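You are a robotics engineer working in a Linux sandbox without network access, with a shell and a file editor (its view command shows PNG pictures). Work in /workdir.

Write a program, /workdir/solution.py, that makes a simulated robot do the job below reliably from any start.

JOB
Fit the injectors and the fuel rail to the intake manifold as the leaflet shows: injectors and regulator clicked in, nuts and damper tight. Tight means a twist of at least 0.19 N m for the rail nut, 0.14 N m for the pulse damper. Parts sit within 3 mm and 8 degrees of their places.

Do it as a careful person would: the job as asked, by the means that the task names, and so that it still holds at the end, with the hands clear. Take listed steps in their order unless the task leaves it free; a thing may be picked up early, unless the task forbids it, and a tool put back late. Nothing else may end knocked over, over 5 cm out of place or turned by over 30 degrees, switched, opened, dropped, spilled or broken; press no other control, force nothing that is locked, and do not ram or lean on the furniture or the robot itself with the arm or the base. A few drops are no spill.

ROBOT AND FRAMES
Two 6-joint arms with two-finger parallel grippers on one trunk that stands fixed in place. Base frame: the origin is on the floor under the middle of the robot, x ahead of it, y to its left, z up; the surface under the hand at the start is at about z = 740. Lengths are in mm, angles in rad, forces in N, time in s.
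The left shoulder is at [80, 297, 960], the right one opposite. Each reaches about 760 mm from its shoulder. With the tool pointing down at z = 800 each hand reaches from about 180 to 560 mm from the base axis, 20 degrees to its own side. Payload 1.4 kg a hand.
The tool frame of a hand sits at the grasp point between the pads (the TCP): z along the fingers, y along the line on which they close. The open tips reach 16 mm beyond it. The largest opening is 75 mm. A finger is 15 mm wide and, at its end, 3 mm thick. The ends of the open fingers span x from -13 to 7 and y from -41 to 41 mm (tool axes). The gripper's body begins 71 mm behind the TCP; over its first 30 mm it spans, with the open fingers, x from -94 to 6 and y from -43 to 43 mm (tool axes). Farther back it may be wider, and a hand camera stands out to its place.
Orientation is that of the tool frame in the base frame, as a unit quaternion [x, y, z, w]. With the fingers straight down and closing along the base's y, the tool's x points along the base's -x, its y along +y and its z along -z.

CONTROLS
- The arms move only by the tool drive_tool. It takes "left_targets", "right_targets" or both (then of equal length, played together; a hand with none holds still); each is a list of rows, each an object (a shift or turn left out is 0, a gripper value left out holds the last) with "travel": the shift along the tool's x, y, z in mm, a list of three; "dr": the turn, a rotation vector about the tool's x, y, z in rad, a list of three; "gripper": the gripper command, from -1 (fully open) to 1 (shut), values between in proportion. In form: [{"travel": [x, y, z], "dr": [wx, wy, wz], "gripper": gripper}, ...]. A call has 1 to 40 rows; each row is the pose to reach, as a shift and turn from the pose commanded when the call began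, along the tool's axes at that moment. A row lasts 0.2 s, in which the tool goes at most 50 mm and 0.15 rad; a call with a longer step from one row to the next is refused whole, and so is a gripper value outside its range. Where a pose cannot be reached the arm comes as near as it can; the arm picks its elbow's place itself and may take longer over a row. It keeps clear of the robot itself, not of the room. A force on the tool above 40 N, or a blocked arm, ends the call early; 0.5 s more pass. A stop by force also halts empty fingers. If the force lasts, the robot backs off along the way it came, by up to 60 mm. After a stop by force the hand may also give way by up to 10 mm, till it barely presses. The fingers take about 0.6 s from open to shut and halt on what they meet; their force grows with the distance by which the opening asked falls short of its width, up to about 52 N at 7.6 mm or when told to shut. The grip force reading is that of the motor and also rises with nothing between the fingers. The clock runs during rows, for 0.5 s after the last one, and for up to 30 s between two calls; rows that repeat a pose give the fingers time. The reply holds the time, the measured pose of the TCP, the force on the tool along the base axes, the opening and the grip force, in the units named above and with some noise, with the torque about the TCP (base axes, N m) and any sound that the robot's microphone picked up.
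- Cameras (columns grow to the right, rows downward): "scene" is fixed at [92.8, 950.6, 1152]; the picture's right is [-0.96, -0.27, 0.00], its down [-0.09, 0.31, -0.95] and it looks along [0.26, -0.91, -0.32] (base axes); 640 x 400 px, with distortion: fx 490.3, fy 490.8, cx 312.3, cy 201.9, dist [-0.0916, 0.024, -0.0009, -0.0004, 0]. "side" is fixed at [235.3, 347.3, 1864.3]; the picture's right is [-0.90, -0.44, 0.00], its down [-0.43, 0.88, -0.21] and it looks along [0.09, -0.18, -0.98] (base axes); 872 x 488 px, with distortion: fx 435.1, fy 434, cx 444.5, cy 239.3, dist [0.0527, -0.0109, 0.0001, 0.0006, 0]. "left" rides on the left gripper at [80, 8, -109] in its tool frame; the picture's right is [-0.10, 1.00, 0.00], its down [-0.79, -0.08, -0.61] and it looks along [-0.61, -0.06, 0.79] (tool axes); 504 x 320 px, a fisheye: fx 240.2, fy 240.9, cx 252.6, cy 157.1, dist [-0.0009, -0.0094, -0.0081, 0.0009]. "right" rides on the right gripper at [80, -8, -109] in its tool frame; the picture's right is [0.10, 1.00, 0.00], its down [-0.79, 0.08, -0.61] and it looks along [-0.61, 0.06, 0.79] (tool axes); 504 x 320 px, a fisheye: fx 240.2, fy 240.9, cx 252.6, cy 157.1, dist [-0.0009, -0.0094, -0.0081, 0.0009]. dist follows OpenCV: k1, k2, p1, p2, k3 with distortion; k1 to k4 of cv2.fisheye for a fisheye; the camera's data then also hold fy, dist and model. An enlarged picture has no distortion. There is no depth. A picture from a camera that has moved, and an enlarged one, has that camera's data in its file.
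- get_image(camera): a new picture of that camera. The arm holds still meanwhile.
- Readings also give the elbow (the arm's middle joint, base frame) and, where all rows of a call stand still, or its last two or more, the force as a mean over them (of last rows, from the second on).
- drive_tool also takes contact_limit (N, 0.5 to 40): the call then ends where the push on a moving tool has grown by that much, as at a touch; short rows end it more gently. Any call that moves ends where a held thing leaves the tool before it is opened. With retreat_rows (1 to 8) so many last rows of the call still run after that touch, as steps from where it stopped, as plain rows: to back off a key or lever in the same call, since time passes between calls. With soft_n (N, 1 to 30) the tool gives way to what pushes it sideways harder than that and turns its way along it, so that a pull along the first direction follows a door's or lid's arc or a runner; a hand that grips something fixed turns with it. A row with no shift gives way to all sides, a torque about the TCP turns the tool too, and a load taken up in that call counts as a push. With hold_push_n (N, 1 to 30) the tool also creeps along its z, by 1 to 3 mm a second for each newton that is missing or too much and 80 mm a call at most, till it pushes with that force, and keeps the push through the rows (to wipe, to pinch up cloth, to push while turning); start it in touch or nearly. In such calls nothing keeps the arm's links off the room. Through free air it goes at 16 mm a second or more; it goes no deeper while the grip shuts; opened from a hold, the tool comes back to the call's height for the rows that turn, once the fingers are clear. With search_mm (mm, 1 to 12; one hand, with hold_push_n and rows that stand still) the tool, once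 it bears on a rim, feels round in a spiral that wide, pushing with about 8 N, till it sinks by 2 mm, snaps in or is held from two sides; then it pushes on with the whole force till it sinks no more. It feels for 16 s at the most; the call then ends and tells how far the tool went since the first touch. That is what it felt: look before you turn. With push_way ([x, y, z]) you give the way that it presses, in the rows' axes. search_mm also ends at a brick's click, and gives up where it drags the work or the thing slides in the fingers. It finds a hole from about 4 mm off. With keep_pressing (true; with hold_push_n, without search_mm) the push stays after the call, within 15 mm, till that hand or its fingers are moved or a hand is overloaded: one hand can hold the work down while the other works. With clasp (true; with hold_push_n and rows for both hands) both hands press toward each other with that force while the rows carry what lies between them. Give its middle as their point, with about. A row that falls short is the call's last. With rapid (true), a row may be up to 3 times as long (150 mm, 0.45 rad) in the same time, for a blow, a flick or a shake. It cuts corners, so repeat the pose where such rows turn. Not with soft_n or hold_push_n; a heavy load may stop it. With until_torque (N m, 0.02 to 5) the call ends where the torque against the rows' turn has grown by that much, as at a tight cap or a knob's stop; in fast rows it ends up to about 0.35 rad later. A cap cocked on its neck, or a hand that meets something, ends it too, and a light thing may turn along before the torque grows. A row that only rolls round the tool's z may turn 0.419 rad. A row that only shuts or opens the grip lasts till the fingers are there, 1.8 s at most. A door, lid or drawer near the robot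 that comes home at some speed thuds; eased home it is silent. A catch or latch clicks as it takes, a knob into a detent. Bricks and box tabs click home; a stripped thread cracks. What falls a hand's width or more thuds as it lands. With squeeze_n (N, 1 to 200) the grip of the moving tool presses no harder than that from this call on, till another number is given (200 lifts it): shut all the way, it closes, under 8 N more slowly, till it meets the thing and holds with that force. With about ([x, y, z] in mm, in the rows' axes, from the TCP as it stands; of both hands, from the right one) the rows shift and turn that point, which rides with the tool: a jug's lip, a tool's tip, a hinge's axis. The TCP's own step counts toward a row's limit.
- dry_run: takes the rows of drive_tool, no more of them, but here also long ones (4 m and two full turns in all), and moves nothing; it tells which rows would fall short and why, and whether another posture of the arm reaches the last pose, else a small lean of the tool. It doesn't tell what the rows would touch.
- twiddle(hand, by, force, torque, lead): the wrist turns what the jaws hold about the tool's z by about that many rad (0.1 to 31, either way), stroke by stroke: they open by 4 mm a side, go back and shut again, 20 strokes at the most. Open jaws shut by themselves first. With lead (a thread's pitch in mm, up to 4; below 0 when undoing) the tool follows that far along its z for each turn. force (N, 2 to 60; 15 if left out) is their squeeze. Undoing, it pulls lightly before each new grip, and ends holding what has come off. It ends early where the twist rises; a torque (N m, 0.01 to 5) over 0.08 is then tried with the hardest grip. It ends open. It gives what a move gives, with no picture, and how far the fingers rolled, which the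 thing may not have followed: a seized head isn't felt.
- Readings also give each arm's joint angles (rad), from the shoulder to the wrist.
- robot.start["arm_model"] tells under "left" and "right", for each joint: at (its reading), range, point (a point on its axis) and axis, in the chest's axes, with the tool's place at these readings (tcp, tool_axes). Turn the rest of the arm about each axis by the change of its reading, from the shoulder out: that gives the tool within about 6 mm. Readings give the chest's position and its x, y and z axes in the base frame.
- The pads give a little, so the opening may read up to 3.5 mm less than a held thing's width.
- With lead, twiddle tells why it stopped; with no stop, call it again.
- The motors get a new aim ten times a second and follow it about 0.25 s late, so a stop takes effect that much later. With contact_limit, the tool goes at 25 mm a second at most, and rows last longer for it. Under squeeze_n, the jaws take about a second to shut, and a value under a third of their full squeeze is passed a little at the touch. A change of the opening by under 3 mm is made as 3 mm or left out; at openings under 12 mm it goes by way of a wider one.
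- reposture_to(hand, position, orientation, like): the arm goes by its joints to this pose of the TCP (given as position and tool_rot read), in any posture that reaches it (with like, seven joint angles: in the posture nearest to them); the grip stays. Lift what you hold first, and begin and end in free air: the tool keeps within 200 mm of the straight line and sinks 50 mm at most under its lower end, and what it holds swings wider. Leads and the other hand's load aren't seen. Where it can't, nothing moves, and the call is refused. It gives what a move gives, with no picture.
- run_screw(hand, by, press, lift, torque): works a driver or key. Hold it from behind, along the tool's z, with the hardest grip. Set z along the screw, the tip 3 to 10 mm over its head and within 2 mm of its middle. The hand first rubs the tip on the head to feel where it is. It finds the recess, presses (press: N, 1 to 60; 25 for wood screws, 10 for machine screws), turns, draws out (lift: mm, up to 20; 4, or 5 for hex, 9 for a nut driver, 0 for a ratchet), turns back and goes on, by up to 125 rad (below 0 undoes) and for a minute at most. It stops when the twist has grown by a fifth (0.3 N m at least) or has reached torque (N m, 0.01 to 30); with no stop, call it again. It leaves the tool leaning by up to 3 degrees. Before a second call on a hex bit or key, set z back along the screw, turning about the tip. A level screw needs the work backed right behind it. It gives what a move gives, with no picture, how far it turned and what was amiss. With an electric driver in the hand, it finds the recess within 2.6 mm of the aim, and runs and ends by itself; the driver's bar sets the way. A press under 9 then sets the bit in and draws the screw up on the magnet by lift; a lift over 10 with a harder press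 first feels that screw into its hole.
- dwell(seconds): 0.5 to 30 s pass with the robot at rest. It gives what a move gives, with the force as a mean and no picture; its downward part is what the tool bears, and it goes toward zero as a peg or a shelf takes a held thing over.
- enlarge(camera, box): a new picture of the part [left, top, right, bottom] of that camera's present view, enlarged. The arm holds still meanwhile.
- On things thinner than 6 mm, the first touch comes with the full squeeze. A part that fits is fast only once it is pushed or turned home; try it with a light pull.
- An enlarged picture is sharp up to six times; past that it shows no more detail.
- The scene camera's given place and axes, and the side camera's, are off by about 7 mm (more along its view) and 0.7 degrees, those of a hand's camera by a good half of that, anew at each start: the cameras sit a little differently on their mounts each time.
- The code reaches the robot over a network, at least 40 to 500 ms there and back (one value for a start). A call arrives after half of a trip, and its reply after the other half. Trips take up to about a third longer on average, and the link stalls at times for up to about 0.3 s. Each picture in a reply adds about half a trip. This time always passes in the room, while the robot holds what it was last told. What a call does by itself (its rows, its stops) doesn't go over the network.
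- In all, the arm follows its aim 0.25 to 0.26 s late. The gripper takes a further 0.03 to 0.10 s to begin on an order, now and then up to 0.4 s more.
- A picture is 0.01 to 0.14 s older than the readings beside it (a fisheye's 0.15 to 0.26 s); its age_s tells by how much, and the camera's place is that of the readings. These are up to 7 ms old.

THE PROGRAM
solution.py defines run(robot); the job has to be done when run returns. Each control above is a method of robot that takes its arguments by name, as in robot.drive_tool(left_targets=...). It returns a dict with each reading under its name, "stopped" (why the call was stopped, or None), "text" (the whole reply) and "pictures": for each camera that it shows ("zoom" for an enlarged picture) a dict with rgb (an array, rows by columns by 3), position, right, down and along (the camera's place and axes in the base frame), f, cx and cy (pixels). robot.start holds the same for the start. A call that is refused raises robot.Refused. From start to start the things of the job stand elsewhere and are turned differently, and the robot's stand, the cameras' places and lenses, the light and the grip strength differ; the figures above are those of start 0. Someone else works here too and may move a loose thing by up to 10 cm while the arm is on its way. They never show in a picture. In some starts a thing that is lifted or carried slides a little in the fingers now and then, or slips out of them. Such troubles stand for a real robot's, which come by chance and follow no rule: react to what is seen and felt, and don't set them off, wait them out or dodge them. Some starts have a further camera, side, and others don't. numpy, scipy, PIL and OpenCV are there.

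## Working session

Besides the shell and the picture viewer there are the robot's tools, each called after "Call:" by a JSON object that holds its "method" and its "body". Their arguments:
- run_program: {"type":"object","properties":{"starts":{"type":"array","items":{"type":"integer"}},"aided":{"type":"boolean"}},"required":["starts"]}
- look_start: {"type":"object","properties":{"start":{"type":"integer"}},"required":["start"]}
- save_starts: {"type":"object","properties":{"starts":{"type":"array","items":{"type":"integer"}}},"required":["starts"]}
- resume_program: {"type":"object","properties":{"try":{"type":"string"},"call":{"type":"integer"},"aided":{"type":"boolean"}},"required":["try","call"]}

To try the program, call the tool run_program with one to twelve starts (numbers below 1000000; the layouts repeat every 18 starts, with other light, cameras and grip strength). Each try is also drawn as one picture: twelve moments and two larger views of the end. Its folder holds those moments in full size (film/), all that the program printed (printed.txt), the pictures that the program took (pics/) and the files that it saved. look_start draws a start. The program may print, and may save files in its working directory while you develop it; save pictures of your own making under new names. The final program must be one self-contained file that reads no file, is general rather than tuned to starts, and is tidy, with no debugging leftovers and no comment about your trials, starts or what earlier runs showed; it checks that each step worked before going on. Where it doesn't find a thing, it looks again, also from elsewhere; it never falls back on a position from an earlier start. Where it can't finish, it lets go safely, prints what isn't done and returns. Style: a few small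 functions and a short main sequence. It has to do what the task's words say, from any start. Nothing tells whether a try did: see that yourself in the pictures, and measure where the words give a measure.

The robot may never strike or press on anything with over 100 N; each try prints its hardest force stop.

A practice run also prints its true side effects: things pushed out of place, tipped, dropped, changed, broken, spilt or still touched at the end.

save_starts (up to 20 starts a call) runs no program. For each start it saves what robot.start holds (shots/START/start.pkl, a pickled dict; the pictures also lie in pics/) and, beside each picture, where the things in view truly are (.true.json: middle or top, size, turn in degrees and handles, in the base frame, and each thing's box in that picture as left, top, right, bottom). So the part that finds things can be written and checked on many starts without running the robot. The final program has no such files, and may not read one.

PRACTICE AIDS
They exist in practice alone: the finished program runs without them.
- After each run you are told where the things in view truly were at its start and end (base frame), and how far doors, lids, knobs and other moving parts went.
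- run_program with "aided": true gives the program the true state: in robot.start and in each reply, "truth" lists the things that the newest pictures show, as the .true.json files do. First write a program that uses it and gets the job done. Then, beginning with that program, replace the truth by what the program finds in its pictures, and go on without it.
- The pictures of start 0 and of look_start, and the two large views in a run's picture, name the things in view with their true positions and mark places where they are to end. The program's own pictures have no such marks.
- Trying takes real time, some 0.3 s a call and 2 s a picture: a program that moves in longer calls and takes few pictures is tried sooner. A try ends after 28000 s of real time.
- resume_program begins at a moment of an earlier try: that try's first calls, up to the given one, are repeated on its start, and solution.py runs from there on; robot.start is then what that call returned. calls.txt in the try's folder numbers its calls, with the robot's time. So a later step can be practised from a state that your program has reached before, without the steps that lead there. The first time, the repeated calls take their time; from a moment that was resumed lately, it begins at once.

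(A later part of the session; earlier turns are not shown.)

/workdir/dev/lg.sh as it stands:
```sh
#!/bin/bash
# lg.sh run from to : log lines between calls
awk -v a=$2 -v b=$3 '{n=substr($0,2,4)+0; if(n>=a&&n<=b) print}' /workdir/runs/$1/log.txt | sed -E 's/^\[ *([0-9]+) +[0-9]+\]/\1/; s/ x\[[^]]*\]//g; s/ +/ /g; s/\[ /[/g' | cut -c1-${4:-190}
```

```bash
cd /workdir && for r in runs/0[34]*_start*; do [ -f $r/log.txt ] && grep -q "FITTED damper\|thread True true \[[0-9.]*, [-0-9.]*, 90" $r/log.txt && { echo $r; grep -E "seated" $r/log.txt | grep -E ", (867|868|902|896|897|903)\.0\]" | cut -c13-90 | tr '\n' ';'; echo; grep -B1 -E "seated" $r/log.txt | grep measure | grep -E "\[ *-?[0-9.]+ +-?(15|16)[0-9.]+ +1[34][0-9.]+\]|\[ *-?[0-9.]+ +-?[0-9.]+ +10[0-9.]+\]" | sed -E 's/.*(\[[^]]*\]) z.*/\1/' | tr '\n' ';'; echo; }; done 2>/dev/null | cut -c1-420
```

```text
runs/036_start0
   seated True 2 true [439.0, 0.0, 867.0] -90.0 3;   seated True 2 true [425.0, -167.0, 902.0] -89.0 0;   seated True 1 true [426.0, 160.0, 896.0] 64.0 0;
[  0.5   0.  102.3];[   1.  -160.5  139.1];[  0.2 160.1 142.3];
runs/036_start1
   seated True 1 true [539.0, -99.0, 867.0] -90.0 3;   seated True 2 true [523.0, -267.0, 902.0] -105.0 0;   seated True 1 true [526.0, 60.0, 896.0] -24.0 0;
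[ -0.4   1.  102.6];[  -0.1 -159.9  138.8];[  0.4 159.8 140.8];
runs/036_start6
   seated True 1 true [489.0, -50.0, 867.0] -90.0 3;   seated True 2 true [475.0, -218.0, 902.0] -88.0 0;   seated True 1 true [476.0, 109.0, 896.0] 7.0 0;
[ -0.2   1.3 103.6];[   1.6 -160.6  138.1];[  0.9 160.  140.6];
runs/036_start9
   seated True 2 true [489.0, -49.0, 867.0] -90.0 2;   seated True 2 true [475.0, -217.0, 902.0] -87.0 0;   seated True 1 true [476.0, 110.0, 896.0] -60.0 0;
[  -0.5 -160.1  139.8];[  0.4 161.5 140.8];
runs/043_start21
   seated True true [439.0, -99.0, 867.0] -90.0 3;   seated True true [425.0, -267.0, 902.0] -89.0 0;   seated True true [426.0, 60.0, 896.0] 22.0 0;
[  0.6  -0.2 101.7];[  0.5 160.3 141.1];
runs/043_start26
   seated True true [489.0, -99.0, 867.0] -90.0 3;   seated True true [475.0, -267.0, 902.0] -87.0 0;   seated True true [476.0, 60.0, 896.0] 24.0 0;
[  0.5  -0.1 102.3];[   0.2 -160.3  139.6];[  1.3 160.6 140.9];
runs/048_start38
   seated True true [589.0, 50.0, 867.0] -90.0 3;   seated True true [575.0, -117.0, 902.0] -88.0 0;   seated False true [576.0, 210.0, 896.0] -174.0 0;   seated False true [576.0, 210.0, 896.0] -180.0 0;   seated False true [576.0, 210.0, 896.0] -180.0 0;   seated False true [576.0, 210.0, 896.0] -180.0 0;   seated False true [576.0, 210.0, 896.0] -180.0 0;   seated False true [576.0, 210.0, 896.0] -180.0 0;   seate
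[  1.2   0.2 101.7];[   0.  -159.7  139.1];[ -0.1 159.3 140.4];[  0.8 159.7 139.9];[  0.9 159.6 140.2];[  1.1 159.5 139.8];[  1.3 159.6 139.7];[  0.9 159.6 140.1];[  0.9 159.5 140.2];
runs/048_start48
   seated True true [489.0, 100.0, 867.0] -90.0 3;   seated True true [475.0, -68.0, 902.0] -90.0 0;   seated True true [476.0, 259.0, 896.0] 43.0 0;
[ -0.2  -1.1 102.7];[  -0.7 -159.6  139.3];[  0.1 159.6 141.9];
```

```bash
cd /workdir && grep -E "large rail|SURVEY" runs/04[38]_start*/log.txt | grep -v "large rail 0" | cut -c1-150; grep -nE "TROUBLE|PUT_AWAY|FORCE|!!|FITTED" runs/048_start49/log.txt | cut -c1-150 | sed -n '8,60p'
```

```text
runs/043_start20/log.txt:[  76    75] large rail rest 0.53 [ 18.3 558.2   0.4] z[ 0.02 -0.01  1.  ] x[ 0.03 -1.   -0.01]
runs/043_start20/log.txt:[ 128   176] SURVEY {} [577.42  51.37 740.  ] cpu 53s mem 398M
runs/043_start21/log.txt:[  77    83] large rail rest 0.75 [-125.4   33.2   -2.9] z[-0.01  0.    1.  ] x[ 1.   -0.04  0.01]
runs/043_start21/log.txt:[ 134   178] SURVEY {} [ 441.68 -102.42  740.  ] cpu 48s mem 396M
runs/043_start22/log.txt:[  76    90] large rail rest 0.73 [-107.8   20.    -2.1] z[-0.01 -0.    1.  ] x[-1.    0.04 -0.01]
runs/043_start22/log.txt:[ 130   186] SURVEY {} [464.25 -52.94 740.  ] cpu 49s mem 398M
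runs/043_start23/log.txt:[  78    83] large rail rest 0.75 [-141.5    3.1    1. ] z[0.01 0.   1.  ] x[ 0.99  0.15 -0.01]
runs/043_start23/log.txt:[ 139   182] SURVEY {} [407.    -4.85 740.  ] cpu 50s mem 404M
runs/043_start26/log.txt:[  77    80] large rail rest 0.77 [-135.1  -96.7   -1.6] z[0.01 0.01 1.  ] x[-0.99 -0.11  0.01]
runs/043_start26/log.txt:[ 166   207] SURVEY {} [471.75 -99.44 740.  ] cpu 57s mem 435M
runs/043_start28/log.txt:[  77    83] large rail rest 0.75 [-104.3   -3.4   -1.5] z[-0.04 -0.    1.  ] x[-0.99 -0.11 -0.04]
runs/043_start28/log.txt:[ 132   180] SURVEY {} [ 527.04 -101.55  740.  ] cpu 52s mem 398M
runs/048_start38/log.txt:[  76    74] large rail rest 0.53 [ 22.6 563.   -2.7] z[0.01 0.02 1.  ] x[ 0.01 -1.    0.02]
runs/048_start38/log.txt:[ 126   179] SURVEY {} [580.07  51.56 740.  ] cpu 54s mem 327M
runs/048_start41/log.txt:[  78    89] large rail rest 0.77 [-143.3    3.2    0.2] z[0.01 0.   1.  ] x[-0.99 -0.15  0.01]
runs/048_start41/log.txt:[ 133   193] SURVEY {} [408.61  -5.33 740.  ] cpu 53s mem 326M
runs/048_start48/log.txt:[  77    98] large rail rest 0.73 [-130.4    0.7   -0.6] z[-0.04 -0.    1.  ] x[ 1.   -0.    0.04]
runs/048_start48/log.txt:[ 135   200] SURVEY {} [489.8  95.3 740. ] cpu 53s mem 328M
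runs/048_start49/log.txt:[  76    91] large rail rest 0.47 [ 14.1 646.4  -1.2] z[-0.02 -0.01  1.  ] x[-1.    0.01 -0.02]
runs/048_start49/log.txt:[ 127   190] SURVEY {'rail rest': 0} [517.32 -45.14 740.  ] cpu 51s mem 327M
runs/048_start50/log.txt:[  76    87] large rail rest 0.71 [-104.   -13.4   -3.2] z[0.01 0.   1.  ] x[-0.99 -0.13  0.01]
runs/048_start50/log.txt:[ 169   209] SURVEY {} [490.68   1.63 740.  ] cpu 56s mem 327M
runs/048_start51/log.txt:[  76    81] large rail rest 0.70 [-142.3  -37.1   -1.9] z[0.01 0.   1.  ] x[ 0.99 -0.16 -0.01]
runs/048_start51/log.txt:[ 141   200] SURVEY {} [486.63 -47.66 740.  ] cpu 58s mem 326M
140:[ 696   629] FITTED injector 997s cpu 102s mem 327M
157:[ 761   688]    !! drive_tool None {} ['heard: snap']
161:[ 772   698] FITTED injector 1122s cpu 114s mem 327M
179:[ 847   768]    !! drive_tool None {} ['heard: snap']
183:[ 858   776] FITTED injector 1258s cpu 123s mem 327M
207:[ 948   854]    !! drive_tool None {} ['heard: snap']
211:[ 959   862] FITTED injector 1413s cpu 134s mem 327M
225:[1025   931] TROUBLE the spacer is not where it was  <sight_load <line_up <enter <insert <fit_part <carry_out <work
226:[1030   933] PUT_AWAY right
227:[1032   942]     FORCE r F [-1.1 -1.1 23.2] gap 17.7 load [-63.4  17.   35.1] z[-0.1  -0.05  0.99] x[-0.5  -0.86 -0.1 ]
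228:[1033   946]    !! drive_tool None {} ['heard: thud']
248:[1131  1034] FITTED spacer 1663s cpu 165s mem 327M
250:[1131  1038] TROUBLE the spacer is out of reach  <shove <fetch <insert <fit_part <carry_out <work
257:[1163  1073] TROUBLE the spacer is out of reach  <shove <fetch <insert <fit_part <carry_out <work
264:[1193  1106] TROUBLE the spacer is out of reach  <shove <fetch <insert <fit_part <carry_out <work
269:[1205  1117] TROUBLE the spacer is out of reach  <shove <fetch <insert <fit_part <carry_out <work
276:[1234  1146] TROUBLE the spacer is out of reach  <shove <fetch <insert <fit_part <carry_out <work
282:[1256  1167] TROUBLE the spacer is out of reach  <shove <fetch <insert <fit_part <carry_out <work
297:[1334  1228] TROUBLE the spacer cannot be brought to its place as it lies  <fetch <insert <fit_part <carry_out <work
298:[1337  1230] PUT_AWAY right
329:[1498  1395] FITTED spacer 2305s cpu 262s mem 327M
332:[1504  1400] TROUBLE the rail is not where it was  <look <grip <pick_up <fetch <insert <fit_part <carry_out <work
342:[1590  1458] TROUBLE the left arm falls short  <follow <follow_ <move <go_and_see <view_from_above <sweep <look_for <carry_out <work
349:[1659  1503] TROUBLE the left arm falls short  <follow <follow_ <move <go_and_see <view_from_above <sweep <look_for <carry_out <work
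356:[1728  1548] TROUBLE the left arm falls short  <follow <follow_ <move <go_and_see <view_from_above <sweep <look_for <carry_out <work
363:[1797  1589] TROUBLE the left arm falls short  <follow <follow_ <move <go_and_see <view_from_above <sweep <look_for <carry_out <work
370:[1866  1631] TROUBLE the left arm falls short  <follow <follow_ <move <go_and_see <view_from_above <sweep <look_for <carry_out <work
377:[1935  1683] TROUBLE the left arm falls short  <follow <follow_ <move <go_and_see <view_from_above <sweep <look_for <carry_out <work
384:[2004  1732] TROUBLE the left arm falls short  <follow <follow_ <move <go_and_see <view_from_above <sweep <look_for <carry_out <work
```

```bash
cd /workdir && for r in runs/0[34]*_start*; do [ -f $r/log.txt ] && grep -B3 -E "TROUBLE the .* is not where it was .*<(check_hold|sight_load)" $r/log.txt | sed -E 's/^\[ *([0-9]+) +[0-9]+\]/\1/; s/ [xz]\[[^]]*\]//g; s/ +/ /g' | cut -c1-130 | sed "s|^|$(basename $r) |"; done | head -70
```

```text
048_start38 1030 look left rail 0.75 moved [ 0. -1. -0.6] [-139.1 27.9 10.8]
048_start38 1032 gripped l F [-2.4 2.3 0.5] gap 19.7 [-140.6 9.9 34.1]
048_start38 1036 hold left 0.00 [-0. 0. 0. -0. 0. -0.] gap 0.0
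048_start38 1036 TROUBLE the rail is not where it was <check_hold <pick_up <fetch <insert <fit_part <carry_out <work
048_start49 1015 hold right 0.74 [-0.1 0.1 -0.1 0. -0.1 0.1] gap 17.4
048_start49 1022 measure 0.30 3.1s r[0. 0. 0.] l[0. 0. 0.] hold[-0. 0. 0. -0. 0. -0.] [ 25.9 -87.7 152. ]
048_start49 1024 hold right 0.75 [-0.1 0.1 -0.1 -0. -0.1 0.1] gap 17.4
048_start49 1025 TROUBLE the spacer is not where it was <sight_load <line_up <enter <insert <fit_part <carry_out <work
```

```bash
cd /workdir && for r in runs/0[234]*_start*; do [ -f $r/log.txt ] && grep -B2 -A2 -E "thud" $r/log.txt | sed -E 's/^\[ *([0-9]+) +[0-9]+\]/\1/; s/ [xz]\[[^]]*\]//g; s/ +/ /g' | cut -c1-120 | sed "s|^|$(basename $r) |"; done | head -60;  for r in runs/0[234]*_start*; do [ -f $r/log.txt ] && grep -E "hold .* gap (0|1|2)\.[0-9]$|hold .* gap -0" $r/log.txt | cut -c1-100 | sed "s|^|$(basename $r) |"; done; grep -il "slip\|slid" runs/*/*.txt | head -20
```

```text
032_start3 1510 gripped r F [0.2 0.5 1.4] gap 12.0 [ 42.3 -362.3 38.9]
032_start3 1513 hold right 0.74 [ 0.8 1.6 1.5 0.9 -0.6 -0.6] gap 12.0
032_start3 1515 !! drive_tool stopped in row 6 (right hand): the held thing left the tool; the commanded pose is now the measured o
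032_start3 1515 TROUBLE the right arm was stopped on its way <follow <move <line_up <enter <fit_part <carry_out
032_start3 1519 recovered [ 506.27 -156.1 912.12]
036_start7 1614 push5 {'search_mm': 3} l F [-1.9 -0.5 8.2] gap 30.7 load [ 9.4 162.1 146.3]
036_start7 1615 swing 1.05 False [ 5.8 161.1 163.2] Mz 0.03 gap 30.7 z 146.6 true [482.0, 205.0, 906.0] -80.0 5
036_start7 1618 !! drive_tool None {} ['heard: thud']
036_start7 1619 strokes left 0.83 ('t0.15', array([-4.97, -8.12]))
036_start7 1619 strokes right -0.72 ('t1.05', array([-4.97, -6.02]))
048_start41 1747 gripped r F [-1.1 1.2 3.5] gap 30.2 [ -58.2 -323. 46.5]
048_start41 1750 hold right 0.67 [ 0.1 0.3 -0.2 -0.4 -0.4 0. ] gap 30.2
048_start41 1751 !! drive_tool stopped in row 5 (right hand): the held thing left the tool; the commanded pose is now the measured o
048_start41 1751 TROUBLE the right arm was stopped on its way <follow <follow_ <move <line_up <enter <insert <fit_part <carry_out <w
048_start41 1755 recovered None
048_start49 1030 PUT_AWAY right
048_start49 1032 FORCE r F [-1.1 -1.1 23.2] gap 17.7 load [-63.4 17. 35.1]
048_start49 1033 !! drive_tool None {} ['heard: thud']
048_start49 1033 push3 r F [-0.3 -0.4 5.3] gap 17.7 load [-103.1 -7.5 -23.1]
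048_start49 1037 recovered None
048_start38 [1036   875]   hold left 0.00 [-0.  0.  0. -0.  0. -0.] gap 0.0
runs/002_start0/printed.txt
runs/032_start1/log.txt
runs/032_start3/log.txt
runs/032_start4/log.txt
runs/032_start6/log.txt
runs/036_start0/log.txt
runs/036_start1/log.txt
runs/036_start11/log.txt
runs/036_start9/log.txt
runs/039_start9/log.txt
runs/040_start11/log.txt
runs/043_start20/log.txt
runs/043_start21/log.txt
runs/043_start22/log.txt
runs/043_start28/log.txt
runs/045_start28/log.txt
runs/048_start38/log.txt
runs/048_start41/log.txt
```

```bash
cd /workdir && grep FORCE runs/04[3-8]_start*/log.txt | sed -E 's/runs.//; s/.log.txt:\[ *([0-9]+) +[0-9]+\]/ \1/; s/ [xz]\[[^]]*\]//g; s/ +/ /g' | cut -c1-100 | head -50; dev/lg.sh 048_start49 1008 1034 200
```

```text
043_start20 1573 FORCE r F [-6. -3.2 11.2] gap 9.9 load [ 1.1 45. 61.1]
043_start20 1589 FORCE r F [ 1. 0.9 14.5] gap 9.9 load [ 0.8 45.8 60.9]
043_start20 1656 FORCE r F [-0.3 -0.1 13.4] gap 9.9 load [ 1.3 45.7 60.8]
043_start20 1664 FORCE r F [-0.4 -0.6 13.7] gap 9.9 load [ 0.1 44.6 60.3]
043_start20 1672 FORCE r F [-3.4 -2.1 12.9] gap 9.9 load [ 0. 43.2 60. ]
043_start20 1680 FORCE r F [-0.5 0.1 15. ] gap 9.9 load [-1.4 44.3 59.8]
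043_start20 1681 FORCE r F [-3. -2.1 13.6] gap 9.9 load [-2.1 44.6 59.9]
043_start20 1688 FORCE r F [-2.5 -0.5 14.4] gap 9.9 load [-5. 46.8 59.3]
043_start20 1689 FORCE r F [-2.6 0.6 13.2] gap 9.9 load [-6.3 46.5 59.1]
043_start22 873 FORCE l F [-0.7 6.9 11.8] gap 30.2 [-169.6 300. 9.6]
043_start22 1453 FORCE r F [-5.5 -0.6 26.6] gap 25.2 [ -8.7 -47.9 133.7]
043_start22 1462 FORCE r F [-3.9 -1.9 25.3] gap 24.9 [ -7.5 -39.9 137. ]
043_start28 898 FORCE l F [-1.6 5.9 12.6] gap 30.3 [158.3 432.9 16.6]
045_start28 138 FORCE r F [-1.1 0.9 25. ] gap 0.0 [205.8 -89.9 75.8]
048_start38 1591 FORCE r F [ 0. 2.7 19.9] gap 12.0 load [-147.4 -66.4 23.4]
048_start38 1599 FORCE r F [-5.4 5. 29.4] gap 12.0 load [-146.5 -66. 18.5]
048_start41 2200 FORCE r F [ 0.3 1.2 22.6] gap 45.0 [ 68.8 -204.7 74. ]
048_start41 2203 FORCE r F [-3.6 -1.3 29.5] gap 44.8 [ 66.4 -217. 38.7]
048_start41 2218 FORCE r F [ 6.9 -4.6 17.5] gap 44.9 [ 78.7 -204.3 22.6]
048_start41 2219 FORCE r F [ 1.2 -3.9 14.3] gap 45.0 [ 78.5 -204.7 22.8]
048_start41 2234 FORCE r F [ 5.7 -2.1 15.5] gap 44.9 [ 73.9 -202.9 23.8]
048_start41 2235 FORCE r F [ 2.4 -0.7 13.2] gap 45.0 [ 73.8 -203. 24.1]
048_start41 2247 FORCE r F [ 6.2 2.5 16.9] gap 44.9 [ 64.3 -198.8 20.9]
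048_start41 2248 FORCE r F [ 5.5 1.6 13.4] gap 44.9 [ 64.3 -198.7 21.5]
048_start41 2251 FORCE r F [ 0. 1. 18.7] gap 44.9 [ 63. -198.6 20.1]
048_start49 1032 FORCE r F [-1.1 -1.1 23.2] gap 17.7 load [-63.4 17. 35.1]
048_start50 608 FORCE l F [18.7 -1.6 3.6] gap 29.7 [-346.3 257.6 141.4]
048_start50 644 FORCE l F [ 1.6 -4.4 12.7] gap 15.7 load [-150.2 199.9 22.7]
1013 measure 0.30 3.8s r[0. 0. 0.] l[0. 0. 0.] hold[0. 0. 0. 0. 0. 0.] [25.7 -87.7 151.8] z[0.02 0. 1. ]
1015 hold right 0.74 [-0.1 0.1 -0.1 0. -0.1 0.1] gap 17.4
1022 measure 0.30 3.1s r[0. 0. 0.] l[0. 0. 0.] hold[-0. 0. 0. -0. 0. -0.] [25.9 -87.7 152. ] z[0.02 0. 1. ]
1024 hold right 0.75 [-0.1 0.1 -0.1 -0. -0.1 0.1] gap 17.4
1025 TROUBLE the spacer is not where it was <sight_load <line_up <enter <insert <fit_part <carry_out <work
1030 PUT_AWAY right
1032 FORCE r F [-1.1 -1.1 23.2] gap 17.7 load [-63.4 17. 35.1] z[-0.1 -0.05 0.99]
1033 !! drive_tool None {} ['heard: thud']
1033 push3 r F [-0.3 -0.4 5.3] gap 17.7 load [-103.1 -7.5 -23.1] z[0.02 0.02 1. ]
```

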